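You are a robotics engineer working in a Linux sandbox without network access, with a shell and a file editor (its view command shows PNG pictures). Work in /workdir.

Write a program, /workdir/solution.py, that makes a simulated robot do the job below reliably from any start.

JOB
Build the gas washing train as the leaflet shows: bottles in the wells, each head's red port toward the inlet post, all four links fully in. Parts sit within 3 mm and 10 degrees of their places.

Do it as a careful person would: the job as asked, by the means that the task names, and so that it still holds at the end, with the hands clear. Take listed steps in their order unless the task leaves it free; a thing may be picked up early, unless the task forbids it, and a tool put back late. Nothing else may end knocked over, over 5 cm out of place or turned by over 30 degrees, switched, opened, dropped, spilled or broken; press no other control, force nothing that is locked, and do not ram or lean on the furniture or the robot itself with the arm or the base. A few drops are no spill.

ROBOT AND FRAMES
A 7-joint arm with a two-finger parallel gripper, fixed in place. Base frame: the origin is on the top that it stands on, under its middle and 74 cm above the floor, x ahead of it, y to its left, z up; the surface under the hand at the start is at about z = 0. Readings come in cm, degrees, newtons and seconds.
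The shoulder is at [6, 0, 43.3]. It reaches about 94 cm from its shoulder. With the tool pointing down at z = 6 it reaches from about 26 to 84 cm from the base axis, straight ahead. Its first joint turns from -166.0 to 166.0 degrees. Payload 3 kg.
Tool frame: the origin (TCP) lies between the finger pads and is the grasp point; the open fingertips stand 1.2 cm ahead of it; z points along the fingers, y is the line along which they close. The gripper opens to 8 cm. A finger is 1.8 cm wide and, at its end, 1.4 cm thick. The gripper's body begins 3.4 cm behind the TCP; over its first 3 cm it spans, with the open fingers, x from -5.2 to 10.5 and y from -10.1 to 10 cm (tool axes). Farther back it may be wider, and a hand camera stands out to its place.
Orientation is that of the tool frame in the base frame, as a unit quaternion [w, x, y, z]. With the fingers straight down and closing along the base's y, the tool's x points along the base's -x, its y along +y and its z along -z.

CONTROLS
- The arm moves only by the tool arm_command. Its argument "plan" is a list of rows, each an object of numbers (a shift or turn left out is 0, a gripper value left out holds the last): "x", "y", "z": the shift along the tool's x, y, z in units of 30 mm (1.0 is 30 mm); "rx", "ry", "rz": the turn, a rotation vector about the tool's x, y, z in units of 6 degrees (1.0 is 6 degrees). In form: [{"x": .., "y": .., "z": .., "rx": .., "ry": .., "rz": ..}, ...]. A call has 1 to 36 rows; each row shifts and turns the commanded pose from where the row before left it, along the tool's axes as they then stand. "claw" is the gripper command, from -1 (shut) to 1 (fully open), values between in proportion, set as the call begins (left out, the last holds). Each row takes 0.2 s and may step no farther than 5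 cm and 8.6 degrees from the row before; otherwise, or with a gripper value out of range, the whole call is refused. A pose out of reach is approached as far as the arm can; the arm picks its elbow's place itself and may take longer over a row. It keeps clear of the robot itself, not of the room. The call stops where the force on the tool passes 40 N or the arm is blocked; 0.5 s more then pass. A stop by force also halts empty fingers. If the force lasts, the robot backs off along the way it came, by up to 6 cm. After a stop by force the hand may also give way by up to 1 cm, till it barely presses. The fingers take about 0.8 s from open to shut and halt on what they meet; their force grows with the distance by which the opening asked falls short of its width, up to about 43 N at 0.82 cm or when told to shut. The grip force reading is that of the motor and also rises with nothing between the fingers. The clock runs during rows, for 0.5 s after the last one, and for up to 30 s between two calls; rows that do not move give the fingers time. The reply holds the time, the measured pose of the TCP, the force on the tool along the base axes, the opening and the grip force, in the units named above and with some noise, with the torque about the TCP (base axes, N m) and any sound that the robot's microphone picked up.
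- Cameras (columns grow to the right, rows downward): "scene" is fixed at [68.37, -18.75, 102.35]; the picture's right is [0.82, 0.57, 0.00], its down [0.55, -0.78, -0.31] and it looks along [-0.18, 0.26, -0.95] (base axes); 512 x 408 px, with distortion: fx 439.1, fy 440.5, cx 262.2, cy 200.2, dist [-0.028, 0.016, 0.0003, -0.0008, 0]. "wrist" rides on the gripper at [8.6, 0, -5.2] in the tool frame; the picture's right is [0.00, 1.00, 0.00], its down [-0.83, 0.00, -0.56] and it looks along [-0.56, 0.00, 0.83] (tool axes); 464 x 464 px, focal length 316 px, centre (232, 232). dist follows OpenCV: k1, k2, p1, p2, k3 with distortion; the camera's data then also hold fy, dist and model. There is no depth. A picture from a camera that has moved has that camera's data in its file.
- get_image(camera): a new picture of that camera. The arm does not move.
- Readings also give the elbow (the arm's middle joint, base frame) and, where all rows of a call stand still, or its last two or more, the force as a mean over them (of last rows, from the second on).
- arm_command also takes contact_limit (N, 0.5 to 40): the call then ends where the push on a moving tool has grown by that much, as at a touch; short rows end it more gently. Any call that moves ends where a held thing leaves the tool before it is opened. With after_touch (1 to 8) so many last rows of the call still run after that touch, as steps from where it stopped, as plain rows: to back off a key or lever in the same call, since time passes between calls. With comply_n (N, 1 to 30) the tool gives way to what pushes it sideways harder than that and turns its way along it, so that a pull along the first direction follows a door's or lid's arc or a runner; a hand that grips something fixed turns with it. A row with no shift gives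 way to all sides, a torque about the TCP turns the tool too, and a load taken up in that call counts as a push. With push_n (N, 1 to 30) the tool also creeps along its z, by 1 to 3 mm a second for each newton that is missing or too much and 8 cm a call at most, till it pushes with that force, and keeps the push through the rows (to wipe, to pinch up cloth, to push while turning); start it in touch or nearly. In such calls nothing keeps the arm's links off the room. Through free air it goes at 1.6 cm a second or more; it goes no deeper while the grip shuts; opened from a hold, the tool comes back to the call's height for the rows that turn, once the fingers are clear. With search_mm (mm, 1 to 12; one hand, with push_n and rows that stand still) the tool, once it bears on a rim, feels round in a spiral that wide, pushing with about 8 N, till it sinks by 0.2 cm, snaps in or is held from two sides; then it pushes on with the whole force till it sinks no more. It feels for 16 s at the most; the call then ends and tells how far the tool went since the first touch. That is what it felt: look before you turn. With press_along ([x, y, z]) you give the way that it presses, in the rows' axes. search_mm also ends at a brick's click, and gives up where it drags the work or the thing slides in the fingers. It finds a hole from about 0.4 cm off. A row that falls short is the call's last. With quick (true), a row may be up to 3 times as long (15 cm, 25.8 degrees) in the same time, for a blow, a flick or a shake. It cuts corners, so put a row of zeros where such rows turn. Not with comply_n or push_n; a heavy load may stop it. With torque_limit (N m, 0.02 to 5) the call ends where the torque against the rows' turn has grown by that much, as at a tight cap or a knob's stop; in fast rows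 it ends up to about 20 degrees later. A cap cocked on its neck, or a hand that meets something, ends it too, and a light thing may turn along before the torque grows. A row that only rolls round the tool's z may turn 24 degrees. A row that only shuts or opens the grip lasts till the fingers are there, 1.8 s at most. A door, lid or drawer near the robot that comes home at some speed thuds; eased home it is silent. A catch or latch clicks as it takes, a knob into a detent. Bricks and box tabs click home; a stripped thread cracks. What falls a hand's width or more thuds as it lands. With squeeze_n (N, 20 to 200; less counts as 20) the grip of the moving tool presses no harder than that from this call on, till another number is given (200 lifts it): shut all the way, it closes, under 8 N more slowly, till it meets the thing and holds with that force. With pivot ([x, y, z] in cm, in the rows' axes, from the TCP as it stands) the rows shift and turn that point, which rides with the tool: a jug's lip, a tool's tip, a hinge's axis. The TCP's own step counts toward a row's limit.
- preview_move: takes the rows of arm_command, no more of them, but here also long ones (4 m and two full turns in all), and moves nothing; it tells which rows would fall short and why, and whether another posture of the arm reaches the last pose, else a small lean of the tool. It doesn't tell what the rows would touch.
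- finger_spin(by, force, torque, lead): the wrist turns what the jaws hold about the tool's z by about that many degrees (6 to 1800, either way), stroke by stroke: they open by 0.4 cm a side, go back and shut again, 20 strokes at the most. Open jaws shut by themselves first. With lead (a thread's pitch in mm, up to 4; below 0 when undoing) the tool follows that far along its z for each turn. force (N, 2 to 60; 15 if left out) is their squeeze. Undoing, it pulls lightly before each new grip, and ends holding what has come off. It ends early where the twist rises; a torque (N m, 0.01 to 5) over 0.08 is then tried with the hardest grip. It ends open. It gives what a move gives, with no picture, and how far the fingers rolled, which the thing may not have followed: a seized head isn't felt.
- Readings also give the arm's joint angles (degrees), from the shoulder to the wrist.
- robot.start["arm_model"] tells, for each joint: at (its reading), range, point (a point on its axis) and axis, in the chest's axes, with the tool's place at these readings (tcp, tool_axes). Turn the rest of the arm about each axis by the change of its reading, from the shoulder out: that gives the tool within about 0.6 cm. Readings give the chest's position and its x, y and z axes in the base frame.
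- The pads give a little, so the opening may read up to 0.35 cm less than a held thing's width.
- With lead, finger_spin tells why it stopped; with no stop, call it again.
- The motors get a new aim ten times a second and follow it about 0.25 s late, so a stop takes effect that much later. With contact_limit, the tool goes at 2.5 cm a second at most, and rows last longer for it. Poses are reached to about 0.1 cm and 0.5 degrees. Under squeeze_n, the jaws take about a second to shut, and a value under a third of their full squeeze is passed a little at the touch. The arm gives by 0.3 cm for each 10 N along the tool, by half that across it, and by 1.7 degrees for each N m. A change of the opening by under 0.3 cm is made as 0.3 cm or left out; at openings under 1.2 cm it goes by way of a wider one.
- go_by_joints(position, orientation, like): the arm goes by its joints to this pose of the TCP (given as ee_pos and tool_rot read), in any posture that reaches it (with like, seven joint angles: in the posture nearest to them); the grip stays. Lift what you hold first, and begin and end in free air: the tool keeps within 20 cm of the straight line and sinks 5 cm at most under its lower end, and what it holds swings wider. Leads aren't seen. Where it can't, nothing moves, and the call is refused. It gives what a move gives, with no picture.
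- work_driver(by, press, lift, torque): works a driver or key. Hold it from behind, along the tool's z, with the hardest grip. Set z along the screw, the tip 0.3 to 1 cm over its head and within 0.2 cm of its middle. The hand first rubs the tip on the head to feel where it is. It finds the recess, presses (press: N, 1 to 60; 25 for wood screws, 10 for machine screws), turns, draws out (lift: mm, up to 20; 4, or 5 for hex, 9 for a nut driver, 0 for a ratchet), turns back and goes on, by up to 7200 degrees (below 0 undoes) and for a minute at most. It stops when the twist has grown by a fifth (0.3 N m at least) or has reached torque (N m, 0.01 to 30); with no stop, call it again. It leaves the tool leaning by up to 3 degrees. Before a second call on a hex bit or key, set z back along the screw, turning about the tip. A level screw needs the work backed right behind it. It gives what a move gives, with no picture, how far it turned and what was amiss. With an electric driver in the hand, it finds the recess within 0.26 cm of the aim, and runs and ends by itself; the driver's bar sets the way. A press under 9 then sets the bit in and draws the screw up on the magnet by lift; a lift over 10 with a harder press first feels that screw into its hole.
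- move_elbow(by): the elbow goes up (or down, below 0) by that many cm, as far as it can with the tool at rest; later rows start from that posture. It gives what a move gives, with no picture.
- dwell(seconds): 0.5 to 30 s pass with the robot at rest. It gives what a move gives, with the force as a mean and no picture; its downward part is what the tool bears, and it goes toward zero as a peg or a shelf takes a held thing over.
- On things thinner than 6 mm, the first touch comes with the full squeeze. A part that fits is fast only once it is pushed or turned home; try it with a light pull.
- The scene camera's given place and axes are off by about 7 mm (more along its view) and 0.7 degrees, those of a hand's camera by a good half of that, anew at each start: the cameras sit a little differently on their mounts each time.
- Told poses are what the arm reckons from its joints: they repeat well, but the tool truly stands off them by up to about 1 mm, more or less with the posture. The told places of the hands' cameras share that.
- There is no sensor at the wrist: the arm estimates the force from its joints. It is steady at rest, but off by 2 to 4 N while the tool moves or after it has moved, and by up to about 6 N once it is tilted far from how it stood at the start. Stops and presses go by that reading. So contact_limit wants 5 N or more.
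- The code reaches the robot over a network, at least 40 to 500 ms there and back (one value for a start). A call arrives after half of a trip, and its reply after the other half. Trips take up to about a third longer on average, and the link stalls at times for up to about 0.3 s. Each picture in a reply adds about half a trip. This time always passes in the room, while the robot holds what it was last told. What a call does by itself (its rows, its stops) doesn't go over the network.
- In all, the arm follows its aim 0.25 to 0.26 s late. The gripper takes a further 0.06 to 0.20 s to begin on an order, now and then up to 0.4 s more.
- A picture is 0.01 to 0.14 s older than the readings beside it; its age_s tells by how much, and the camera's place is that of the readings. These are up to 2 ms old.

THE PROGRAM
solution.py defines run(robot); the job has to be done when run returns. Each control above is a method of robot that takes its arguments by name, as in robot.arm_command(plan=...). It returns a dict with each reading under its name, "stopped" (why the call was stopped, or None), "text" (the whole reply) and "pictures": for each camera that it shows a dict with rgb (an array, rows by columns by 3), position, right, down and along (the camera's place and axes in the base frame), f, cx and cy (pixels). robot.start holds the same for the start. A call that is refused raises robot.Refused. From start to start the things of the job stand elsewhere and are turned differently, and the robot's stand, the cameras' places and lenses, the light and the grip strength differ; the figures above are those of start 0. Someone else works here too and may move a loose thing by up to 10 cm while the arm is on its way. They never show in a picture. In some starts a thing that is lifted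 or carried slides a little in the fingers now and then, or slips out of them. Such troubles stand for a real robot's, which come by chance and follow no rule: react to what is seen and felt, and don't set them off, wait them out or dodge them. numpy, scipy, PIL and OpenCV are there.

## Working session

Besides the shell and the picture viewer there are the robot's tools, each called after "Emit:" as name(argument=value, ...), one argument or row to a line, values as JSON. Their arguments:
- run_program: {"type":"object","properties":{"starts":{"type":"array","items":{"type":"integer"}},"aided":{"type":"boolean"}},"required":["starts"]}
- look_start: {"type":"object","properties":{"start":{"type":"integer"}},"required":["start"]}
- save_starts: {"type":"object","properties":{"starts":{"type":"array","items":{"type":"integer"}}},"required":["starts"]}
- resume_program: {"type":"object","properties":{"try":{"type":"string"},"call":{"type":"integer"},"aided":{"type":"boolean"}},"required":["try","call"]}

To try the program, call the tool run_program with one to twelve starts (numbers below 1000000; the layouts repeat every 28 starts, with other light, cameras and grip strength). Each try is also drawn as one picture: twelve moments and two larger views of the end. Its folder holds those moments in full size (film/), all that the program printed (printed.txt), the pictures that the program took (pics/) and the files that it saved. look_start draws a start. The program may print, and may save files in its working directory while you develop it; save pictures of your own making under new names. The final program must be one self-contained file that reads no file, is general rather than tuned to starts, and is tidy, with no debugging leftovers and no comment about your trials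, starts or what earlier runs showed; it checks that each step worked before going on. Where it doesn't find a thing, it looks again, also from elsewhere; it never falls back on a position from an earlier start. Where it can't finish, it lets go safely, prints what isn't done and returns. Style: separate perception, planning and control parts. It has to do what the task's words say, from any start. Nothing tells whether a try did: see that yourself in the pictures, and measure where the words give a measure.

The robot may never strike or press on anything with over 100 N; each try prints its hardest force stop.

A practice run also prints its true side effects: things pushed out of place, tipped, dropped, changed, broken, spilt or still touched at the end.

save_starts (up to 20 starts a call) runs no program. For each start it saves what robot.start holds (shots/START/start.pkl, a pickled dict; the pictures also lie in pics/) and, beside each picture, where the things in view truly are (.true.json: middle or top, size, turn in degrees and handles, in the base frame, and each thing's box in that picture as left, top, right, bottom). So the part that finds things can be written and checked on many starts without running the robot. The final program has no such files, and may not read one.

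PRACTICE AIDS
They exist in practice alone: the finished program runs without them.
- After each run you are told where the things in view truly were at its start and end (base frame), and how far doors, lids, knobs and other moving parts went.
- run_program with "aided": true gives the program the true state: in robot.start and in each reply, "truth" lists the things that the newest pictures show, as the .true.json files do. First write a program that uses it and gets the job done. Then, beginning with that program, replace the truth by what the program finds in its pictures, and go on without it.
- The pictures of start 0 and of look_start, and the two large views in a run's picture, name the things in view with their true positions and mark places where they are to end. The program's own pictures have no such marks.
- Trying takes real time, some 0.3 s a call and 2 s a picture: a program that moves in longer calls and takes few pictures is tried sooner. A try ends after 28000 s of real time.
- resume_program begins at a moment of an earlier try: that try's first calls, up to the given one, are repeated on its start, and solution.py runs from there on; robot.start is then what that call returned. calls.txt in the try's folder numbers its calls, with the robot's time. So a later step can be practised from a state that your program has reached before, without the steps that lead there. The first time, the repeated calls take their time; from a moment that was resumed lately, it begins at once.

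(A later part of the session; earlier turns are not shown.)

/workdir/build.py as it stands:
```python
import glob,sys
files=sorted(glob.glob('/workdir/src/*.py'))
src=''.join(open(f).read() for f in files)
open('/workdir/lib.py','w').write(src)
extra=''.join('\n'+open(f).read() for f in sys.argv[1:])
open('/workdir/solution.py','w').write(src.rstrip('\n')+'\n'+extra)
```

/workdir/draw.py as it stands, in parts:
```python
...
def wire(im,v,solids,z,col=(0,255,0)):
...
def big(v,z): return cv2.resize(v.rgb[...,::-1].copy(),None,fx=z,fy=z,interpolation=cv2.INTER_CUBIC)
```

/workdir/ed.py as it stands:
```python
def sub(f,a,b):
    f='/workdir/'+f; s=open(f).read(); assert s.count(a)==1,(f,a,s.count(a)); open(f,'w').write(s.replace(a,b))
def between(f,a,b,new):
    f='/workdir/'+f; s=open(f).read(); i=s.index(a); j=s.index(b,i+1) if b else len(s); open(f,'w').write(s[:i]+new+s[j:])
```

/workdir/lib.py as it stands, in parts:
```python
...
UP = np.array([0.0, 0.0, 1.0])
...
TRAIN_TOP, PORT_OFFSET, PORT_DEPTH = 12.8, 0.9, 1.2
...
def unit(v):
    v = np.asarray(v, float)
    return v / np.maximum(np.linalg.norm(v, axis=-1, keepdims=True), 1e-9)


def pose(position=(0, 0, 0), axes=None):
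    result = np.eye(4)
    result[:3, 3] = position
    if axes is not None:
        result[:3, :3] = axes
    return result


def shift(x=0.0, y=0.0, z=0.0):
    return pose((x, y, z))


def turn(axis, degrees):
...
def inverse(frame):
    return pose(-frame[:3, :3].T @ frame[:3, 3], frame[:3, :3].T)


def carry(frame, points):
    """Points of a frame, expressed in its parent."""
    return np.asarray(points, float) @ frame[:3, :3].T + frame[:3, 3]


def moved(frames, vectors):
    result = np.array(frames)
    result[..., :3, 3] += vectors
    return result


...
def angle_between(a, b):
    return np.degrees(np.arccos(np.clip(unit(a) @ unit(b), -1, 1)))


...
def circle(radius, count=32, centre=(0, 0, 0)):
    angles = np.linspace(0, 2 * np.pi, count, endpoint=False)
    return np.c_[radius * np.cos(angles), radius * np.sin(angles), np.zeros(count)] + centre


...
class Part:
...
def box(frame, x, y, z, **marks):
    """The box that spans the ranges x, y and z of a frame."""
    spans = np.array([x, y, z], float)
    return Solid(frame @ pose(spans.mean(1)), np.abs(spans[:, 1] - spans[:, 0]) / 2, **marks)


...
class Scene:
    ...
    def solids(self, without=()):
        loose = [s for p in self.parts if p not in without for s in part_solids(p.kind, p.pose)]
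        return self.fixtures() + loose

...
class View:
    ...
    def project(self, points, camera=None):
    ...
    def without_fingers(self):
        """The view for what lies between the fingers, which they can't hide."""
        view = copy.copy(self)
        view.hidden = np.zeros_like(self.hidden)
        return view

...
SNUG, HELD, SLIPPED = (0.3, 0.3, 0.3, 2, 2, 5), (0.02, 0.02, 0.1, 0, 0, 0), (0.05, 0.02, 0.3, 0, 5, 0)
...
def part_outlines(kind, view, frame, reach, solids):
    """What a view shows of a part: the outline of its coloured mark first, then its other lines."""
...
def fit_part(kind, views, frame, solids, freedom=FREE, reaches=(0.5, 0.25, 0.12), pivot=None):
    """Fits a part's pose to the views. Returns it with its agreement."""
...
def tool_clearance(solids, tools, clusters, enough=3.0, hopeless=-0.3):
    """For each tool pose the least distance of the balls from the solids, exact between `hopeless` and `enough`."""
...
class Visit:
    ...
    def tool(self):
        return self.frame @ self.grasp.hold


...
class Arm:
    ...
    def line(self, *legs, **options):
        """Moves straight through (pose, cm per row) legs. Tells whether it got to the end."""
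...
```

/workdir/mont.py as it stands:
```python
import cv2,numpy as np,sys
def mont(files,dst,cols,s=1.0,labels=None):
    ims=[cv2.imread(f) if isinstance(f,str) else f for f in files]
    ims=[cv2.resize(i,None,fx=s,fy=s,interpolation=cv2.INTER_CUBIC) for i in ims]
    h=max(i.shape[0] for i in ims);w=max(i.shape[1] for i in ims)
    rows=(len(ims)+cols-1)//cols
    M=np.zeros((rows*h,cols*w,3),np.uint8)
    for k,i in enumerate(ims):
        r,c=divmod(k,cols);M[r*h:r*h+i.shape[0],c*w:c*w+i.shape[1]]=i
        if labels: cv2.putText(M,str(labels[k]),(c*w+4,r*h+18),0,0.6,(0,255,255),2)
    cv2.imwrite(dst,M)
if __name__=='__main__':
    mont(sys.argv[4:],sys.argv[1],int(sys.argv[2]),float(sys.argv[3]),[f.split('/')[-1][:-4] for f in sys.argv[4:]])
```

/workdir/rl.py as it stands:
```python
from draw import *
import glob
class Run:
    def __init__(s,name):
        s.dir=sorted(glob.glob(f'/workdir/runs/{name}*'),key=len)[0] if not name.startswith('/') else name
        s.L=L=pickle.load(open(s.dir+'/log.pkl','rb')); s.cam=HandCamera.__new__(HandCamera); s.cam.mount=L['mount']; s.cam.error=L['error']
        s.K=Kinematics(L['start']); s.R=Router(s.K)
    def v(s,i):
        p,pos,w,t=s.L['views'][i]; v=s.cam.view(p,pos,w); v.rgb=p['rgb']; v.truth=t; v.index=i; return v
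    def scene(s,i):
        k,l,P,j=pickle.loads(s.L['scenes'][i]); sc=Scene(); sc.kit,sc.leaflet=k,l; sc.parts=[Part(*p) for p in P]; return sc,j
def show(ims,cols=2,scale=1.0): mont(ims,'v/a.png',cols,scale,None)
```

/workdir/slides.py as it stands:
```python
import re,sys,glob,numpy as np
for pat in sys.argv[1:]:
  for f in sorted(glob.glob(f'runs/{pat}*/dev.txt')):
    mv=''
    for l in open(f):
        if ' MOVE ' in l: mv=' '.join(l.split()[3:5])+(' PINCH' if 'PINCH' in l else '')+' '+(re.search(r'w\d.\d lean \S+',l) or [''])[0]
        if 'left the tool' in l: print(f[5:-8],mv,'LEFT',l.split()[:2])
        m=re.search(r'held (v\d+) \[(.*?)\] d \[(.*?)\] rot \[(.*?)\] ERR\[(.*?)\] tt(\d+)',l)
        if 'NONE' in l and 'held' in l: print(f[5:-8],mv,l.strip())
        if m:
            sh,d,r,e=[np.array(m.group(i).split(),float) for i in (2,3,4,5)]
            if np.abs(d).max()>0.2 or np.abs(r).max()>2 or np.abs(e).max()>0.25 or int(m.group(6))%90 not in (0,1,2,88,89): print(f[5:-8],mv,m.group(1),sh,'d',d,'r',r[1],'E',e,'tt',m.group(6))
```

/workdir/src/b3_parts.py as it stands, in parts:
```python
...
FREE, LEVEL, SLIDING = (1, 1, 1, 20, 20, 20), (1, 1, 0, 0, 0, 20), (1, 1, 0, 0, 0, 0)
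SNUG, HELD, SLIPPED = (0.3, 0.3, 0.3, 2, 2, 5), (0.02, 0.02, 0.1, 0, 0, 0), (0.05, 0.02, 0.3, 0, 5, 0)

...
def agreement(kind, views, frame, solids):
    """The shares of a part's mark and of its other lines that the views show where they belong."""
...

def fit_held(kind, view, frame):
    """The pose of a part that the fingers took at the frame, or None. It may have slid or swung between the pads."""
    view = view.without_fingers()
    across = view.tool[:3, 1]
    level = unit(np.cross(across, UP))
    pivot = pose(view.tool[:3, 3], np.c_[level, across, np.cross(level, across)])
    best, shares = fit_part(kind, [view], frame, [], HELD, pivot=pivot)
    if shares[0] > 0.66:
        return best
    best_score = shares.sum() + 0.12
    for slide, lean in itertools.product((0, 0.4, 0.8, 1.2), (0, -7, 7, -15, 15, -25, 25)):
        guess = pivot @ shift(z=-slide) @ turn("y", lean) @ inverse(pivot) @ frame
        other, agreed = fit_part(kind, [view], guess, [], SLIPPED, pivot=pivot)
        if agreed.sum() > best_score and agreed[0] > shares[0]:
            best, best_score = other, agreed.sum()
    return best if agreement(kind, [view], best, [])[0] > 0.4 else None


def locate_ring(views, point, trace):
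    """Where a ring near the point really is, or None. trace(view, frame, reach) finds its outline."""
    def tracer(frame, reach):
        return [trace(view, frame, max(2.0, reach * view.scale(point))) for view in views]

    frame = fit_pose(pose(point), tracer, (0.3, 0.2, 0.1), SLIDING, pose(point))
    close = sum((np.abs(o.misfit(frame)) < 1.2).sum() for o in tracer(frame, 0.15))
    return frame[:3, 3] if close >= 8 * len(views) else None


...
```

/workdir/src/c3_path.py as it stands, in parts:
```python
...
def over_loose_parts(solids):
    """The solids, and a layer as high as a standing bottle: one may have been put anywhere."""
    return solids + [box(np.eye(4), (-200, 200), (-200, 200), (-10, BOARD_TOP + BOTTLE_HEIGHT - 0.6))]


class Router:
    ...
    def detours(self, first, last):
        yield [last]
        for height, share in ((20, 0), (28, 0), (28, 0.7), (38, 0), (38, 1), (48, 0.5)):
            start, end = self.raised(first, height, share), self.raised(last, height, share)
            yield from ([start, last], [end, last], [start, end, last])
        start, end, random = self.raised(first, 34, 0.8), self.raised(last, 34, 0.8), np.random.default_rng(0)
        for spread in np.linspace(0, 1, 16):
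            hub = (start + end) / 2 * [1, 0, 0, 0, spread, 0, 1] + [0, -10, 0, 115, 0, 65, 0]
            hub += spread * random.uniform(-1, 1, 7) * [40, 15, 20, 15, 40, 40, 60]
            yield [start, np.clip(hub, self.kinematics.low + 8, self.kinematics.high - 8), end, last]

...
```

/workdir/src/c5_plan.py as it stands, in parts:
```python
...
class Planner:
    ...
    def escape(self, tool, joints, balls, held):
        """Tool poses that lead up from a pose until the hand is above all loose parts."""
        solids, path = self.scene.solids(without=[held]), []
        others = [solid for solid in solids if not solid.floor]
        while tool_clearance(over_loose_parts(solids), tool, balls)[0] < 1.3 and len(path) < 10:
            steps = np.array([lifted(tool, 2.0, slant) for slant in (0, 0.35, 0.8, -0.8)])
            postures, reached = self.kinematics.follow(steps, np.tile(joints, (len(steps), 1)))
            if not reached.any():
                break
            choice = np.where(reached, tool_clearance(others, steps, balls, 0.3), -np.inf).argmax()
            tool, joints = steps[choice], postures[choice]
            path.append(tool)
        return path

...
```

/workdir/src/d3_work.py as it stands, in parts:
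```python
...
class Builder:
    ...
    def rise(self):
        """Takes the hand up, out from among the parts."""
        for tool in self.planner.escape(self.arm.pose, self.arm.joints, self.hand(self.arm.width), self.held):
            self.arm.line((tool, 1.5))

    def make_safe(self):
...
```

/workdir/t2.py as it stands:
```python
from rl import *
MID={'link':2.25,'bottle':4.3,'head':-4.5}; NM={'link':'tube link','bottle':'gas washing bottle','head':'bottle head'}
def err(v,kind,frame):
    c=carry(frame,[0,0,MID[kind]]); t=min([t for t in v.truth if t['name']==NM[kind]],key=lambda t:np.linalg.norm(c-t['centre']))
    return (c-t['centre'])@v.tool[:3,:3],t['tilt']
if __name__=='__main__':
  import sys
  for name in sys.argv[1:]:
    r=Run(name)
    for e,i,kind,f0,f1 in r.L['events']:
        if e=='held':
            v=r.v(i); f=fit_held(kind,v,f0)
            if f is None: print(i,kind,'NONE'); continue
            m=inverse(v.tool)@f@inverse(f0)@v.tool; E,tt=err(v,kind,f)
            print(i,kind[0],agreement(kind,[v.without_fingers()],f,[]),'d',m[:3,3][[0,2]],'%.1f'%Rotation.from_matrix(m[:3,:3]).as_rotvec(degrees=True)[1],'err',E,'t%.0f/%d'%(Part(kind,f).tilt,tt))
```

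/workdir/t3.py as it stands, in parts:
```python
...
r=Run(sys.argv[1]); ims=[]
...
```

```bash
cd /workdir && export OMP_NUM_THREADS=1 && python3 - <<'E'
from ed import *
sub('src/c3_path.py','[0, -10, 0, 115, 0, 65, 0]','[0, -5, 0, 132, 0, 53, 0]')
sub('src/c3_path.py','[40, 15, 20, 15, 40, 40, 60]','[40, 12, 20, 12, 40, 40, 60]')
between('src/c5_plan.py','        solids, path = self.scene.solids(without=[held]), []','            steps =','''        others, path = [solid for solid in self.scene.solids(without=[held]) if not solid.floor], []
        low = over_loose_parts([solid for solid in others if solid.frame[2, 3] < TRAIN_TOP + 5])
        while tool_clearance(low, tool, balls)[0] < 1.3 and tool[2, 3] < 30 and len(path) < 12:
''')
sub('src/d3_work.py','''            self.arm.line((tool, 1.5))
''','''            if not self.arm.line((tool, 1.0), contact_limit=12):
                break
''')
E
python3 build.py dev.py; for r in 015_start0 015_start12 015_start19 018_start0 018_start8 019_start5 019_start6 019_start14; do grep -c "held v" runs/$r/dev.txt; done; python3 slides.py 019 018
```

```text
27
26
29
26
32
26
28
28
019_start10 11 link w4.4 lean 32/58 v77 [0.88 0.  ] d [ 0.02  0.03 -0.15] r 0.49 E [ 0.02 -0.17  0.11] tt 5
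019_start10 11 link w4.4 lean 32/58 v78 [0.88 0.  ] d [ 0.03  0.01 -0.02] r 0.0 E [ 0.02 -0.11  0.09] tt 4
019_start14 5 head w3.4 lean 0/0 v43 [0.82 0.35] d [-0.03  0.01  0.23] r -4.58 E [0.21 0.13 0.08] tt 0
019_start14 5 head w3.4 lean 0/0 v44 [0.82 0.29] d [-0.01  0.01  0.01] r -0.0 E [0.23 0.12 0.09] tt 5
019_start14 6 head w3.4 lean 0/0 v48 [0.82 0.25] d [-0.03 -0.01  0.34] r -4.86 E [0.15 0.18 0.13] tt 0
019_start14 6 head w3.4 lean 0/0 v49 [0.82 0.25] d [-0.   -0.    0.01] r -0.0 E [0.14 0.19 0.12] tt 4
019_start14 7 head w3.4 lean 0/0 v53 [0.81 0.31] d [-0.06 -0.04  0.22] r -4.61 E [0.15 0.18 0.14] tt 0
019_start14 7 head w3.4 lean 0/0 v54 [0.81 0.33] d [-0.01 -0.01  0.01] r 0.0 E [0.21 0.19 0.04] tt 4
019_start14 10 link w1.3 lean 0/0 v68 [0.47 0.72] d [-0.01 -0.   -0.  ] r -0.0 E [-0.26 -0.01  0.01] tt 0
019_start6 0 link w1.3 lean 0/0 v18 [0.63 0.78] d [-0.07 -0.    0.65] r -0.98 E [ 0.16 -0.   -0.02] tt 1
018_start0 13 link PINCH w4.4 lean 14/1 LEFT ['557.9', '#316']
018_start14 14 link w4.4 lean 32/58 v93 [0.83 0.  ] d [ 0.08 -0.02  0.1 ] r 4.08 E [-0.03  0.1  -0.16] tt 89
018_start14 14 link w4.4 lean 32/58 v94 [0.62 0.  ] d [ 0.01 -0.01  0.02] r 0.0 E [-0.07  0.11 -0.2 ] tt 93
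018_start14 15 link w4.4 lean 32/58 v101 [0.88 0.  ] d [ 0.06 -0.    0.43] r 11.11 E [-0.09 -0.   -0.37] tt 89
018_start14 15 link w4.4 lean 32/58 v102 [0.88 0.  ] d [-0.02  0.   -0.02] r 0.0 E [-0.05 -0.03 -0.41] tt 100
018_start14 16 link w4.4 lean 32/58 v106 [0.85 0.  ] d [ 0.04 -0.02  0.09] r 3.46 E [-0.06  0.08 -0.12] tt 89
018_start14 16 link w4.4 lean 32/58 v107 [0.74 0.  ] d [ 0.02 -0.02  0.03] r 0.0 E [-0.09  0.02 -0.17] tt 93
018_start14 17 link w4.4 lean 32/58 v114 [0.83 0.  ] d [ 0.11 -0.01  0.15] r 4.82 E [-0.04  0.2  -0.17] tt 90
018_start14 17 link w4.4 lean 32/58 v115 [0.62 0.  ] d [ 0.02 -0.01  0.02] r 0.0 E [-0.1   0.09 -0.17] tt 95
018_start14 18 link w4.4 lean 32/58 v119 [0.79 0.  ] d [ 0.13 -0.03  0.31] r 10.32 E [-0.01  0.08 -0.36] tt 88
018_start14 18 link w4.4 lean 32/58 v120 [0.82 0.  ] d [-0.   -0.01 -0.01] r 0.0 E [-0.02  0.06 -0.36] tt 99
018_start14 20 link w4.4 lean 32/58 v133 [0.65 0.  ] d [-0.01 -0.02  0.42] r 10.05 E [ 0.01 -0.13 -0.42] tt 90
018_start14 20 link w4.4 lean 32/58 v134 [0.74 0.  ] d [-0.01 -0.03 -0.  ] r 0.0 E [-0.03 -0.11 -0.35] tt 100
018_start14 21 link w4.4 lean 32/58 v141 [0.74 0.  ] d [ 0.04 -0.04  0.11] r 3.19 E [-0.06  0.01 -0.22] tt 90
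018_start14 21 link w4.4 lean 32/58 v142 [0.79 0.  ] d [-0.   -0.02 -0.  ] r 0.0 E [-0.02 -0.01 -0.15] tt 93
```

```bash
cd /workdir && export OMP_NUM_THREADS=1 && cat draw.py | head -40; cat t3.py; cat > t21.py <<'E'
from rl import *
import sys
def paint(v,kind,f,col,im,s):
    for o in part_outlines(kind,v,f,0.25,[]):
        P=v.project(carry(f,o.points))
        for p,q in zip(P,o.pixels):
            cv2.circle(im,tuple(np.rint((p+.5)*s).astype(int).tolist()),2,col,-1)
            cv2.line(im,tuple(np.rint((p+.5)*s).astype(int).tolist()),tuple(np.rint((q+.5)*s).astype(int).tolist()),(255,255,0),1)
ims=[]
for a in sys.argv[1:]:
    n,i=a.split(':'); r=Run(n); i=int(i)
    e=[e for e in r.L['events'] if e[0]=='held' and e[1]==i][0]; v=r.v(i); w=v.without_fingers(); kind,f0,f1=e[2:]
    across=v.tool[:3,1]; level=unit(np.cross(across,UP)); pivot=pose(v.tool[:3,3],np.c_[level,across,np.cross(level,across)])
    f,sh=fit_part(kind,[w],f0,[],HELD,pivot=pivot); print(a,sh,(inverse(pivot)@f@inverse(f0)@pivot)[:3,3])
    s=3; im=cv2.resize(np.array(v.rgb),None,fx=s,fy=s,interpolation=cv2.INTER_CUBIC); paint(w,kind,f,(0,255,0),im,s)
    c=(v.project(Part(kind,f).mark)*s).astype(int); y0=min(max(c[1]-250,0),464*s-700); ims.append(im[y0:y0+700,max(c[0]-300,0):c[0]+300])
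show(ims,2)
E
python3 t21.py 019_start14:43 019_start14:48
```

```text
from truth import *
from mont import mont
def crops(V,parts,points=None,n=6,size=220,cm=12):
    ims=[]
    for i,p in enumerate(parts):
        c=carry(p.pose,[0,0,{'link':2.25,'bottle':4.3,'head':-1}[p.kind]]) if points is None else points[i]
        row=[]
        for v in V:
            if v.shows(v.project(c)) and len(row)<n:
                q=v.project(c); z=size/(cm*v.scale(c)); M=np.array([[z,0,size/2-z*q[0]],[0,z,size/2-z*q[1]]])
                im=cv2.warpAffine(v.rgb[...,::-1].copy(),M,(size,size),flags=cv2.INTER_CUBIC)
                for o in part_outlines(p.kind,v,p.pose,.2,[]):
                    for x in o.pixels: cv2.circle(im,tuple(np.rint(x*z+M[:,2]).astype(int)),1,(0,0,255),-1)
                    for x in v.project(carry(p.pose,o.points)): cv2.circle(im,tuple(np.rint(x*z+M[:,2]).astype(int)),1,(0,255,0),-1)
                row.append(im)
        ims+=row+[np.zeros((size,size,3),np.uint8)]*(n-len(row))
    mont(ims,'v/a.png',n,1.0,None)
def wire(im,v,solids,z,col=(0,255,0)):
    for s in solids:
        if s.round: segs=[(a,b) for h in (-1,1) for C in [circle(s.half[0],24,(0,0,h*s.half[2]))] for a,b in zip(C,np.roll(C,1,0))]
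        else:
            C=np.array(list(itertools.product((-1,1),repeat=3)))
            segs=[(a*s.half,b*s.half) for a in C for b in C if np.abs(a-b).sum()==2]
        for a,b in segs:
            P=v.project(carry(s.frame,np.linspace(a,b,8)))
            for p,q in zip(P,P[1:]):
                if np.abs(np.r_[p,q]).max()<999: cv2.line(im,tuple(np.rint(p*z+z/2-.5).astype(int)),tuple(np.rint(q*z+z/2-.5).astype(int)),col,1,cv2.LINE_AA)
def big(v,z): return cv2.resize(v.rgb[...,::-1].copy(),None,fx=z,fy=z,interpolation=cv2.INTER_CUBIC)
from t2 import *
import sys
r=Run(sys.argv[1]); ims=[]
ev=[e for e in r.L['events'] if e[0]=='held']
print([(e[1],e[2][0]) for e in ev])
for e,i,kind,f0,f1 in ev:
    if str(i) in sys.argv[2:]:
        v=r.v(i); z=2; im=big(v,z); vv=v.without_fingers()
        for o in part_outlines(kind,vv,f0,.25,[]):
            for x in o.pixels: cv2.circle(im,tuple(np.rint(x*z+.5).astype(int)),1,(0,0,255),-1)
            for x in v.project(carry(f0,o.points)): cv2.circle(im,tuple(np.rint(x*z+.5).astype(int)),1,(0,255,0),-1)
        ims.append(im[230:928,170:760])
if ims: show(ims,3)
019_start14:43 [0.12 0.27] [ 0.01 -0.01 -0.15]
019_start14:48 [0.04 0.21] [ 0.01 -0.01 -0.18]
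```

View /workdir/v/a.png

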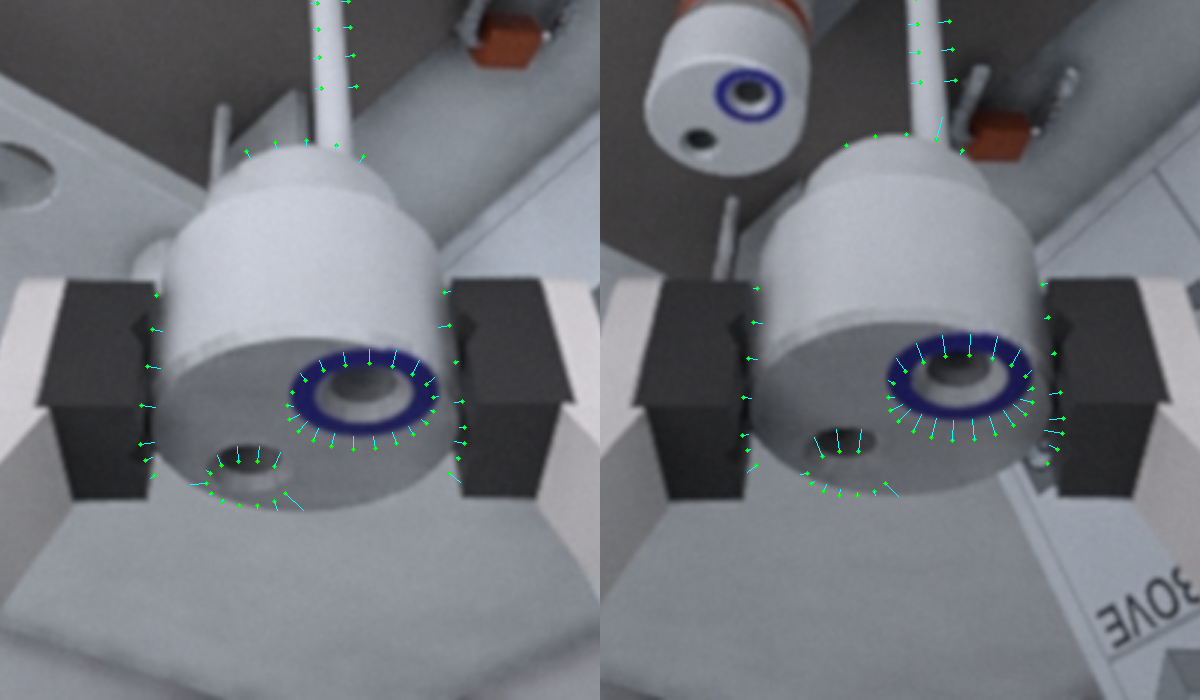

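```bash
cd /workdir && export OMP_NUM_THREADS=1 && cat > t22.py <<'E'
from rl import *
ims=[]
for n in ['019_start14','019_start5']:
    r=Run(n); v=r.v(4); w=r.L['views'][4][2]; z=4; im=big(v,z)
    wire(im,v,[box(v.tool,(-.9,.9),(s*w/2,s*(w/2+1.4)),(-.6,1.2)) for s in (-1,1)],z)
    c=(v.project(carry(v.tool,[[0,-4.5,0.3],[0,4.5,0.3]]))*z).astype(int)
    ims+=[im[y-250:y+250,max(x-280,0):max(x-280,0)+560] for x,y in c]
show(ims,2)
E
python3 t22.py
```

```text
(no output)
```

View /workdir/v/a.png

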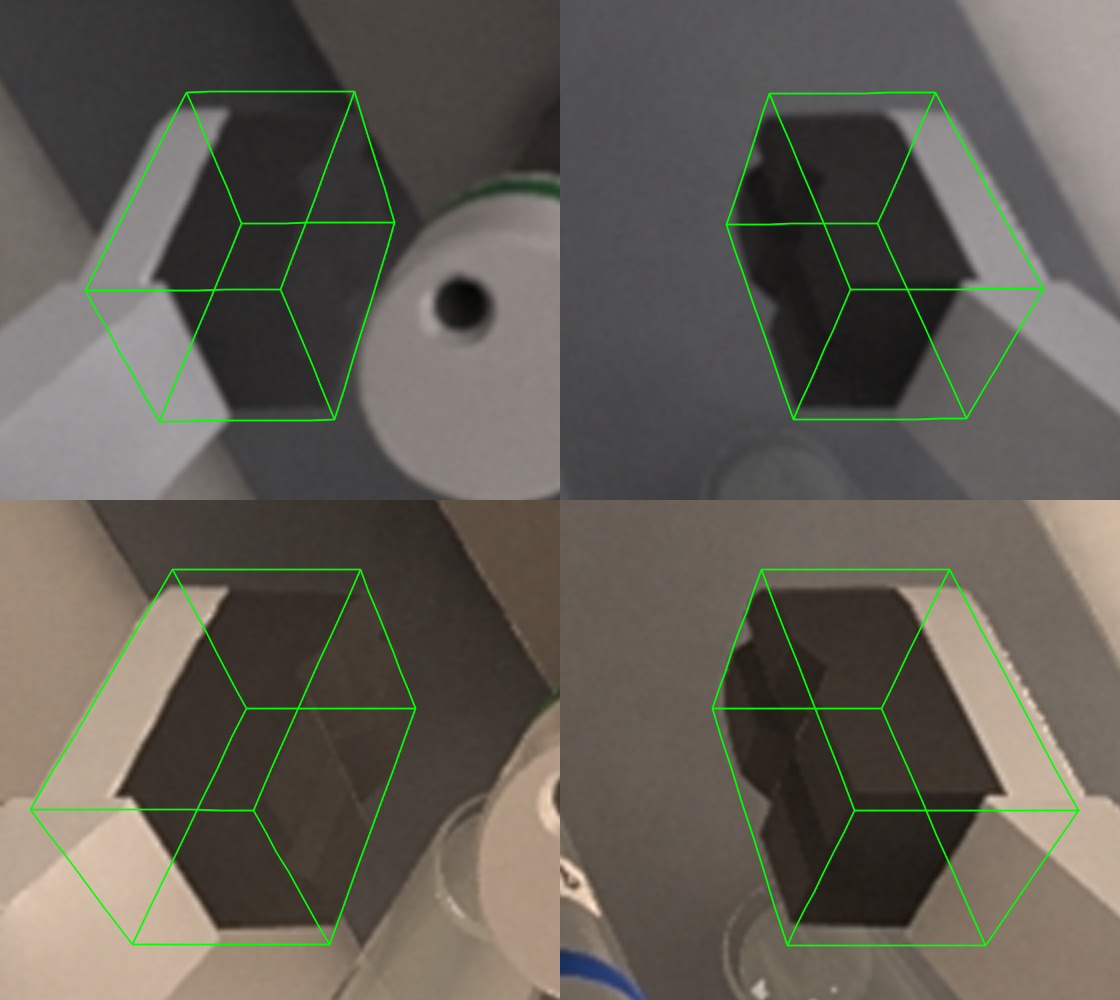

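```bash
cd /workdir && export OMP_NUM_THREADS=1 && grep -A14 "MOVE 5 " runs/019_start14/dev.txt | cut -c1-190; cat > t23.py <<'E'
from t2 import *
import sys
# error of the nominal (unfitted) in-hand pose against the truth, tool frame, first look only
for name in sys.argv[1:]:
    r=Run(name); last=-5; out={}
    for e,i,kind,f0,f1 in r.L['events']:
        if e=='held':
            if i!=last+1:
                v=r.v(i); E,tt=err(v,kind,f0); out.setdefault(kind,[]).append(E)
            last=i
    print(name,'kit z %.2f'%r.L['kit'][2,3],' '.join('%s %s'%(k[0],np.median(v,0)) for k,v in out.items()))
E
python3 t23.py 019_start{5,6,7,8,10,14} 018_start{0,8,10,14} 015_start{12,19,21,2,5,15,16,18}
```

```text
 272.7 #153 MOVE 5 head (23.51 0.07 11.40 t0.0 y10.1) SEAT (11.20 0.00 12.80 t0.0 y0.0)  w3.4 lean 0/0 cost 2.0 0.9 cpu 7
 284.0 #156   confirm v41 head  [0.83 0.66] d [-0.02 -0.04  0.  ] (23.49 0.03 11.40 t0.0 y13.4) ERR[-0.06 -0.1   0.05] tt0
 287.4 #158   confirm v42 head  [0.83 0.53] d [-0.    0.01  0.  ] (23.49 0.05 11.40 t0.0 y14.4) ERR[-0.06 -0.09  0.05] tt0
 295.2 #164   held v43 [0.82 0.35] d [-0.03  0.01  0.23] rot [-0.   -4.58  0.  ] ERR[0.21 0.13 0.08] tt0 w 3.33
 295.2 #164   confirm v43 bottle  [0.85 0.  ] d [-0.09 -0.01  0.  ] (11.23 -0.03 2.20 t0.0 y118.8) ERR[-0.11 -0.07  0.05] tt0
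 295.2 #164   seat at (11.23 -0.03 12.80 t0.0 y0.0)
 300.6 #168   held v44 [0.82 0.29] d [-0.01  0.01  0.01] rot [ 0. -0. -0.] ERR[0.23 0.12 0.09] tt5 w 3.33
 303.6 #170   stop: stopped in row 6: the force on the tool changed by as much as was asked; the commanded pos F [0.8, -0.6, -0.3] w 3.33
 303.6 #170   home True off [0.1  0.07 0.12] F [ 0.8 -0.6 -0.3]
 306.4 #173   confirm v45 head  [0.83 0.66] d [-0.04 -0.05  0.  ] (11.19 -0.08 12.80 t0.0 y-2.2) ERR[-0.05 -0.01  0.05] tt0
 306.4 #173 MOVE 6 head (23.45 -6.13 11.40 t0.0 y-45.8) SEAT (5.60 0.00 12.80 t0.0 y0.0)  w3.4 lean 0/0 cost 1.9 0.8 cpu 9
 318.0 #176   confirm v46 head  [0.83 0.63] d [-0.06  0.01  0.  ] (23.38 -6.13 11.40 t0.0 y-42.9) ERR[-0.16 -0.06  0.05] tt0
 321.5 #178   confirm v47 head  [0.83 0.37] d [ 0.02 -0.02  0.  ] (23.43 -6.12 11.40 t0.0 y-39.8) ERR[-0.12 -0.05  0.05] tt0
 330.5 #185   held v48 [0.82 0.25] d [-0.03 -0.01  0.34] rot [ 0.   -4.86  0.  ] ERR[0.15 0.18 0.13] tt0 w 3.33
 330.5 #185   confirm v48 bottle  [0.76 0.  ] d [-0.04 -0.09  0.  ] (5.56 0.01 2.20 t0.0 y-178.3) ERR[-0.09 -0.03  0.05] tt0
019_start5 kit z -0.02 b [-0.03 -0.01  0.06] h [0.04 0.09 0.02] l [0.02 0.05 0.03]
019_start6 kit z 0.04 l [ 0.03 -0.03  0.  ] b [-0.07  0.01 -0.02] h [-0.04 -0.03 -0.02]
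019_start7 kit z 0.05 l [ 0.05  0.   -0.04] b [-0.03  0.   -0.05] h [ 0.   -0.02 -0.04]
019_start8 kit z -0.05 l [-0.04  0.03  0.04] b [-0.04  0.    0.02] h [-0.04 -0.04  0.05]
019_start10 kit z -0.07 b [-0.08 -0.01  0.08] h [ 0.01 -0.06  0.08] l [-0.01  0.01  0.03]
019_start14 kit z 0.05 l [ 0.11 -0.02 -0.03] b [ 0.04 -0.02 -0.03] h [ 0.13  0.02 -0.32]
018_start0 kit z 0.05 b [-0.07 -0.04 -0.04] h [ 0.01 -0.06 -0.04] l [ 0.03 -0.06 -0.06]
018_start8 kit z 0.03 l [ 0.08  0.02 -0.01] b [-0.04  0.   -0.04]
018_start10 kit z -0.04 b [-0.02 -0.02  0.  ] h [0.07 0.01 0.1 ] l [-0.04  0.07  0.02]
018_start14 kit z 0.01 l [ 0.03 -0.02  0.  ] b [ 0.06 -0.02  0.03] h [ 0.09 -0.05  0.01]
015_start12 kit z -0.00 b [-0.15  0.07  0.03] h [-0.07  0.08  0.03] l [0.04 0.04 0.04]
015_start19 kit z -0.01 l [ 0.11 -0.01  0.04] b [-0.02 -0.01 -0.01] h [-0.04 -0.02  0.02]
015_start21 kit z -0.02 l [-0.01  0.07  0.03] b [-0.03  0.    0.02] h [-0.02 -0.01  0.04]
015_start2 kit z -0.00 l [ 0.   -0.1   0.02] b [-0.1   0.    0.04] h [0.06 0.02 0.01]
015_start5 kit z -0.06 l [-0.01  0.02  0.12] b [-0.09 -0.05  0.04] h [-0.07 -0.05  0.04]
015_start15 kit z 0.07 l [ 0.07  0.06 -0.1 ] b [-0.01  0.02 -0.02]
015_start16 kit z 0.09 l [ 0.05  0.05 -0.07] b [-0.01 -0.   -0.13]
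015_start18 kit z -0.01 b [-0.   -0.03 -0.01] l [ 0.12 -0.06  0.07]
```

```bash
cd /workdir && export OMP_NUM_THREADS=1 && cat > t24.py <<'E'
# evaluate fit_held on logged first looks, with perturbed guesses
from t2 import *
import sys,os,time
names=[os.path.basename(d) for p in sys.argv[1].split(',') for d in sorted(glob.glob(f'runs/{p}*'))]
EV=[]
for name in names:
    try: r=Run(name)
    except Exception: continue
    last=-5
    for e,i,kind,f0,f1 in r.L['events']:
        if e=='held':
            if i!=last+1:
                v=r.v(i)
                if v.truth:
                    E,tt=err(v,kind,f0)
                    if tt<=1 and Part(kind,f0).tilt<2: EV.append((name,i,kind,v,f0,E))
            last=i
print(len(EV))
TIP={'link':0,'bottle':0,'head':-3.3}
for slide,lean in eval(sys.argv[2]):
    res={}; t0=time.time()
    for name,i,kind,v,f0,E in EV:
        across=v.tool[:3,1]; level=unit(np.cross(across,UP)); pivot=pose(v.tool[:3,3],np.c_[level,across,np.cross(level,across)])
        true=moved(f0,-v.tool[:3,:3]@E)
        g=pivot@turn('y',lean)@shift(z=slide)@inverse(pivot)@f0
        f=fit_held(kind,v,g); key=kind+('L' if angle_between(v.tool[:3,2],-UP)>35 else '')
        if f is None: res.setdefault(key,[]).append((9,9,9)); print('  NONE',name,i,key); continue
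        d=carry(f,[0,0,TIP[kind]])-carry(true,[0,0,TIP[kind]]); t=Part(kind,f).tilt
        res.setdefault(key,[]).append((np.hypot(*d[:2]),abs(d[2]),t))
        if (np.hypot(*d[:2])>0.27 or abs(d[2])>0.22 or t>3) and len(sys.argv)>3: print('  ',name,i,key,d,'t%.1f'%t,agreement(kind,[v.without_fingers()],f,[]),agreement(kind,[v.without_fingers()],true,[]))
    print(slide,lean,'%.0fs'%(time.time()-t0),' | '.join('%s n%d med%s bad %d'%(k,len(a),np.median(a,0),((np.array(a)>[0.27,0.22,3]).any(1)).sum()) for k,a in sorted(res.items())))
E
python3 - <<'E'
from ed import *
between('src/b3_parts.py','def fit_held','def locate_ring','''def fit_held(kind, view, frame):
    """The pose of a part that the fingers took at the frame, or None. It may have slid or swung between the pads."""
    view = view.without_fingers()
    across = view.tool[:3, 1]
    level = unit(np.cross(across, UP))
    pivot = pose(view.tool[:3, 3], np.c_[level, across, np.cross(level, across)])
    best, best_score, slides = None, 0.5, (0, 0.3, 0.6, 0.9, 1.2, 1.6)
    for freedom, starts, doubt in ((HELD, [(0, 0)], 0), (HELD, [(slide, 0) for slide in slides[1:]], 0.05),
                                   (SWUNG, itertools.product(slides[::2], (0, -7, 7, -15, 15, -25, 25)), 0.3)):
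        for slide, lean in starts:
            guess = pivot @ shift(z=-slide) @ turn("y", lean) @ inverse(pivot) @ frame
            other, (mark, lines) = fit_part(kind, [view], guess, [], (*freedom, 3 * (kind == "head")), pivot=pivot)
            if mark > 0.35 and mark + lines - doubt > best_score:
                best, best_score = other, mark + lines - doubt
        if best_score > 1.4:
            break
    return best


''')
sub('src/b3_parts.py','SNUG, HELD, SLIPPED = (0.3, 0.3, 0.3, 2, 2, 5), (0.02, 0.02, 0.1, 0, 0, 0), (0.05, 0.02, 0.3, 0, 5, 0)','SNUG, HELD, SWUNG = (0.3, 0.3, 0.3, 2, 2, 5), (0.02, 0.02, 0.1, 0, 0), (0.05, 0.02, 0.3, 0, 5)')
E
python3 build.py dev.py; (timeout 560 python3 t24.py 019,018 "[(0,0),(0.6,0)]" v > o1.txt 2>&1 & timeout 560 python3 t24.py 015 "[(0,0),(0.6,0)]" v > o2.txt 2>&1; wait); cat o1.txt o2.txt
```

```text
136
   019_start10 48 head [ 0.24  0.13 -0.04] t5.1 [0.75 0.64] [0.29 0.26]
0 0 20s bottle n49 med[0.08 0.04 0.19] bad 0 | bottleL n3 med[0.05 0.03 0.22] bad 0 | head n36 med[0.09 0.05 0.22] bad 1 | link n41 med[0.08 0.04 0.23] bad 0 | linkL n7 med[0.06 0.06 0.17] bad 0
   019_start10 43 head [0.25 0.09 0.01] t6.2 [0.67 0.59] [0.42 0.25]
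   019_start10 48 head [ 0.25  0.13 -0.02] t5.9 [0.67 0.66] [0.29 0.26]
   019_start7 112 linkL [-0.03  0.07  0.34] t0.2 [0.83 0.  ] [0.62 0.  ]
   018_start10 38 head [0.18 0.07 0.03] t4.9 [0.83 0.54] [0.33 0.34]
0.6 0 22s bottle n49 med[0.07 0.03 0.19] bad 0 | bottleL n3 med[0.05 0.04 0.22] bad 0 | head n36 med[0.09 0.04 0.24] bad 3 | link n41 med[0.08 0.04 0.23] bad 0 | linkL n7 med[0.06 0.06 0.17] bad 1
121
   015_start2 23 link [ 0.05 -1.07 -0.2 ] t17.7 [0.62 0.69] [0.26 0.18]
   015_start8 66 link [-0.18 -0.22 -0.31] t6.0 [0.59 0.69] [0.59 0.  ]
   015_start8 71 link [-0.1  -0.12  0.09] t6.3 [0.59 0.71] [0.79 0.5 ]
0 0 15s bottle n51 med[0.08 0.03 0.23] bad 0 | bottleL n2 med[0.1  0.04 0.23] bad 0 | head n28 med[0.08 0.02 0.22] bad 0 | link n40 med[0.1  0.04 0.29] bad 3
   015_start2 23 link [ 0.04 -1.01 -0.23] t18.0 [0.62 0.69] [0.26 0.18]
   015_start8 71 link [0.45 0.42 0.18] t7.7 [0.71 0.64] [0.79 0.5 ]
0.6 0 17s bottle n51 med[0.08 0.03 0.23] bad 0 | bottleL n2 med[0.1  0.04 0.23] bad 0 | head n28 med[0.08 0.02 0.22] bad 0 | link n40 med[0.1  0.04 0.29] bad 2
```

```bash
cd /workdir && export OMP_NUM_THREADS=1 && sed -i 's/im=cv2.resize(np.array(v.rgb),None/im=cv2.resize(np.array(v.rgb)[...,::-1].copy(),None/; s/\[\],HELD,pivot/[],(*HELD,3*(kind=="head")),pivot/' t21.py && python3 t21.py 019_start10:48 015_start2:23 015_start8:66 015_start8:71 && grep -B12 -A8 "held v23" runs/015_start2/dev.txt | cut -c1-170 | tail -14
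```

```text
019_start10:48 [0.71 0.37] [0.   0.01 0.01]
015_start2:23 [0.79 0.19] [ 0.   -0.04  0.04]
015_start8:66 [0.79 0.  ] [-0.    0.   -0.04]
015_start8:71 [0.74 0.25] [ 0.01 -0.    0.05]
  77.3 #49   held v19 [0.56 0.53] d [ 0.01  0.   -0.01] rot [ 0. -0.  0.] ERR[ 0.01  0.13 -0.02] tt0 w 1.26
  84.2 #54   confirm v20 link [0.79 0.  ] d [-0.07 -0.02  0.  ] (11.93 9.48 1.00 t0.0 y-149.9) ERR[-0.01  0.03 -0.05] tt0
  84.2 #54 MOVE 1 link (-2.39 -8.22 1.00 t0.0 y34.9) PARK (6.00 -7.50 1.00 t0.0 y90.0) w1.3 lean 15/15 cost 1.0 1.0 1.1 cpu 2
  88.7 #57   confirm v21 link [0.79 0.12] d [-0.03  0.02  0.  ] (-2.43 -8.20 1.00 t0.0 y36.0) ERR[-0.06  0.04 -0.05] tt0
  92.6 #59   confirm v22 link [0.79 0.33] d [0.01 0.06 0.  ] (-2.42 -8.15 1.00 t0.0 y33.7) ERR[-0.05  0.09 -0.05] tt0
 102.3 #66   held v23 [0.5  0.19] d [-0.01 -0.04 -0.04] rot [ 0. -0. -0.] ERR[ 0.05  0.01 -0.07] tt0 w 1.26
 105.9 #68   held v24 [0.5  0.44] d [-0.01 -0.   -0.01] rot [-0.  0.  0.] ERR[ 0.04 -0.01 -0.04] tt0 w 1.26
 113.0 #73   confirm v25 link [0.79 0.38] d [0.05 0.02 0.  ] (6.05 -7.48 1.00 t0.0 y90.0) ERR[ 0.01  0.07 -0.05] tt0
 113.0 #73 MOVE 2 bottle (-26.73 -8.48 1.00 t0.0 y13.2) SEAT (5.60 0.00 2.20 t0.0 y60.0) w3.2 lean 0/0 cost 0.0 2.0 0.5 cpu 6
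 125.4 #76   confirm v26 bottle [0.86 0.  ] d [ 0.03 -0.02  0.  ] (-26.70 -8.49 1.00 t0.0 y5.3) ERR[-0.03  0.03 -0.  ] tt0
 128.8 #78   confirm v27 bottle [0.93 0.5 ] d [-0.04  0.11  0.  ] (-26.73 -8.38 1.00 t0.0 y2.6) ERR[-0.07  0.14 -0.  ] tt0
 137.1 #83   REFUSED [-72, 7, 79, 158, 160, -21, 72] -> [9, 25, 0, 127, 0, 28, -51] [60.06  8.75 17.9 ] it found no way there; nothing moved
 144.2 #86   held v28 [0.88 0.54] d [ 0.   -0.01 -0.02] rot [-0. -0. -0.] ERR[ 0.08  0.1  -0.03] tt0 w 3.18
 144.2 #86    ring [-0.01 -0.1   0.  ]
```

View /workdir/v/a.png

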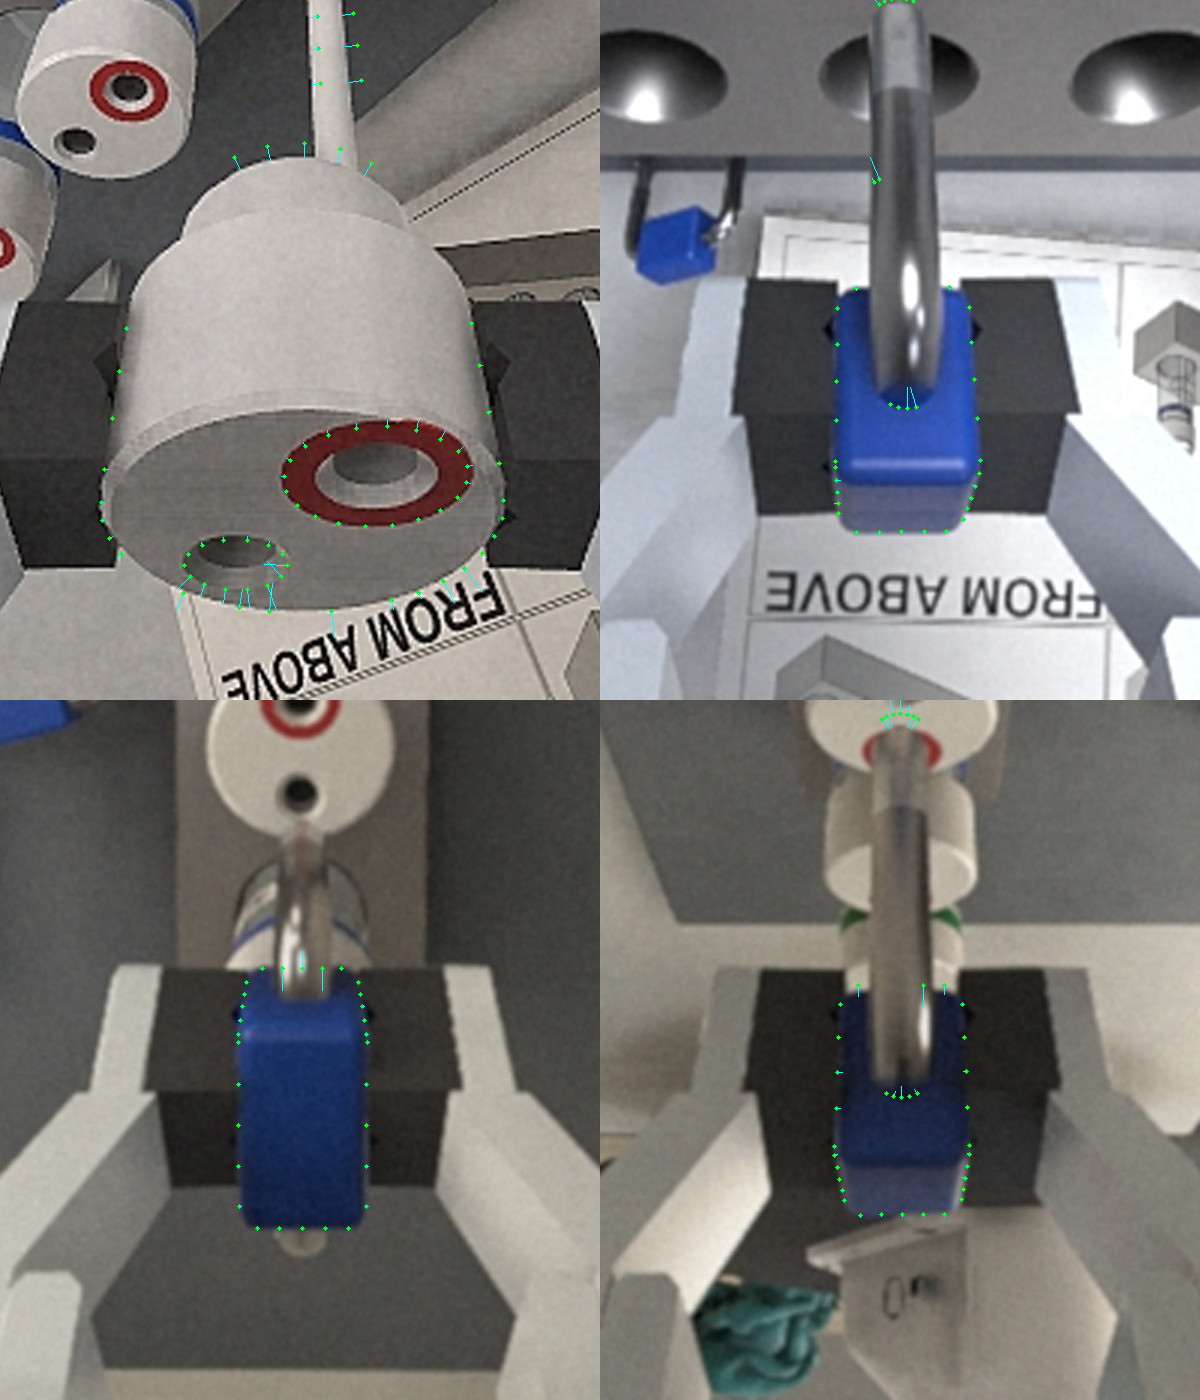

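```bash
cd /workdir && export OMP_NUM_THREADS=1 && cat > t25.py <<'E'
from t2 import *
import sys,os
names=[os.path.basename(d) for p in sys.argv[1].split(',') for d in sorted(glob.glob(f'runs/{p}*'))]
n=0
for name in names:
    try: r=Run(name)
    except Exception: continue
    last=-5
    for e,i,kind,f0,f1 in r.L['events']:
        if e=='held':
            if i!=last+1: first=f0; hold=None
            v=r.v(i)
            if v.truth:
                if hold is None: hold=inverse(v.tool)@f0; n+=1; t0=Part(kind,f0).tilt
                f=v.tool@hold; E,tt=err(v,kind,f); t=Part(kind,f).tilt; W=v.tool[:3,:3]@E
                if np.abs(E).max()>0.22 or abs(tt-t)>1.6 and t<45: print(name,i,kind,'first' if i!=last+1 else 'later','lean %.0f'%angle_between(v.tool[:3,2],-UP),'true-nominal tool',-E,'world',-W,'tilt %.0f true %d'%(t,tt))
            last=i
print(n)
E
python3 t25.py 012,013,014,015,016,018,019
```

```text
012_start4 36 bottle first lean 15 true-nominal tool [ 0.22 -0.01  0.02] world [ 0.18 -0.1  -0.08] tilt 0 true 0
012_start4 51 head first lean 0 true-nominal tool [-0.4  -0.29  0.01] world [-0.11  0.48 -0.01] tilt 0 true 2
012_start4 52 head later lean 1 true-nominal tool [-0.36 -0.29  0.02] world [-0.08  0.46 -0.02] tilt 0 true 2
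012_start4 57 head later lean 0 true-nominal tool [-0.23  0.09  0.01] world [-0.23  0.07 -0.01] tilt 0 true 5
012_start4 58 head later lean 0 true-nominal tool [-1.02  0.04 -0.22] world [-0.81  0.62  0.22] tilt 0 true 18
012_start4 59 head later lean 6 true-nominal tool [-1.05  0.08 -0.23] world [-0.87  0.63  0.12] tilt 6 true 12
015_start5 54 bottle later lean 15 true-nominal tool [ 0.18 -0.03 -0.25] world [ 0.22 -0.09  0.2 ] tilt 0 true 0
015_start8 71 link first lean 15 true-nominal tool [-0.27 -0.01  0.08] world [-0.21 -0.19 -0.  ] tilt 0 true 1
015_start8 72 link later lean 15 true-nominal tool [-0.24 -0.01  0.03] world [-0.18 -0.16  0.04] tilt 0 true 0
019_start10 77 link first lean 58 true-nominal tool [0.02 0.01 0.05] world [ 0.01  0.05 -0.01] tilt 0 true 5
019_start10 78 link later lean 57 true-nominal tool [ 0.04  0.02 -0.04] world [ 0.02 -0.01  0.05] tilt 0 true 4
019_start14 43 head first lean 0 true-nominal tool [-0.1   0.05  0.3 ] world [ 0.05  0.11 -0.3 ] tilt 0 true 0
019_start14 44 head later lean 5 true-nominal tool [-0.1   0.08  0.34] world [ 0.01  0.11 -0.35] tilt 5 true 5
019_start14 48 head first lean 0 true-nominal tool [-0.15 -0.05  0.46] world [ 0.15  0.05 -0.46] tilt 1 true 0
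019_start14 49 head later lean 4 true-nominal tool [-0.16 -0.07  0.47] world [ 0.14  0.02 -0.48] tilt 5 true 4
019_start14 53 head first lean 0 true-nominal tool [-0.15 -0.08  0.35] world [ 0.17  0.04 -0.35] tilt 0 true 0
019_start14 54 head later lean 4 true-nominal tool [-0.11 -0.05  0.27] world [ 0.1   0.01 -0.28] tilt 4 true 4
019_start14 68 link first lean 0 true-nominal tool [-0.27  0.01  0.01] world [ 0.27  0.01 -0.01] tilt 0 true 0
019_start14 69 link later lean 0 true-nominal tool [-0.26  0.05  0.07] world [ 0.26  0.06 -0.07] tilt 0 true 0
019_start5 101 link first lean 0 true-nominal tool [-0.24 -0.04 -0.09] world [ 0.24 -0.04  0.08] tilt 0 true 0
019_start6 18 link first lean 0 true-nominal tool [0.03 0.08 0.62] world [-0.06  0.05 -0.62] tilt 0 true 1
019_start6 19 link later lean 1 true-nominal tool [0.04 0.05 0.6 ] world [-0.06  0.02 -0.6 ] tilt 1 true 0
278
```

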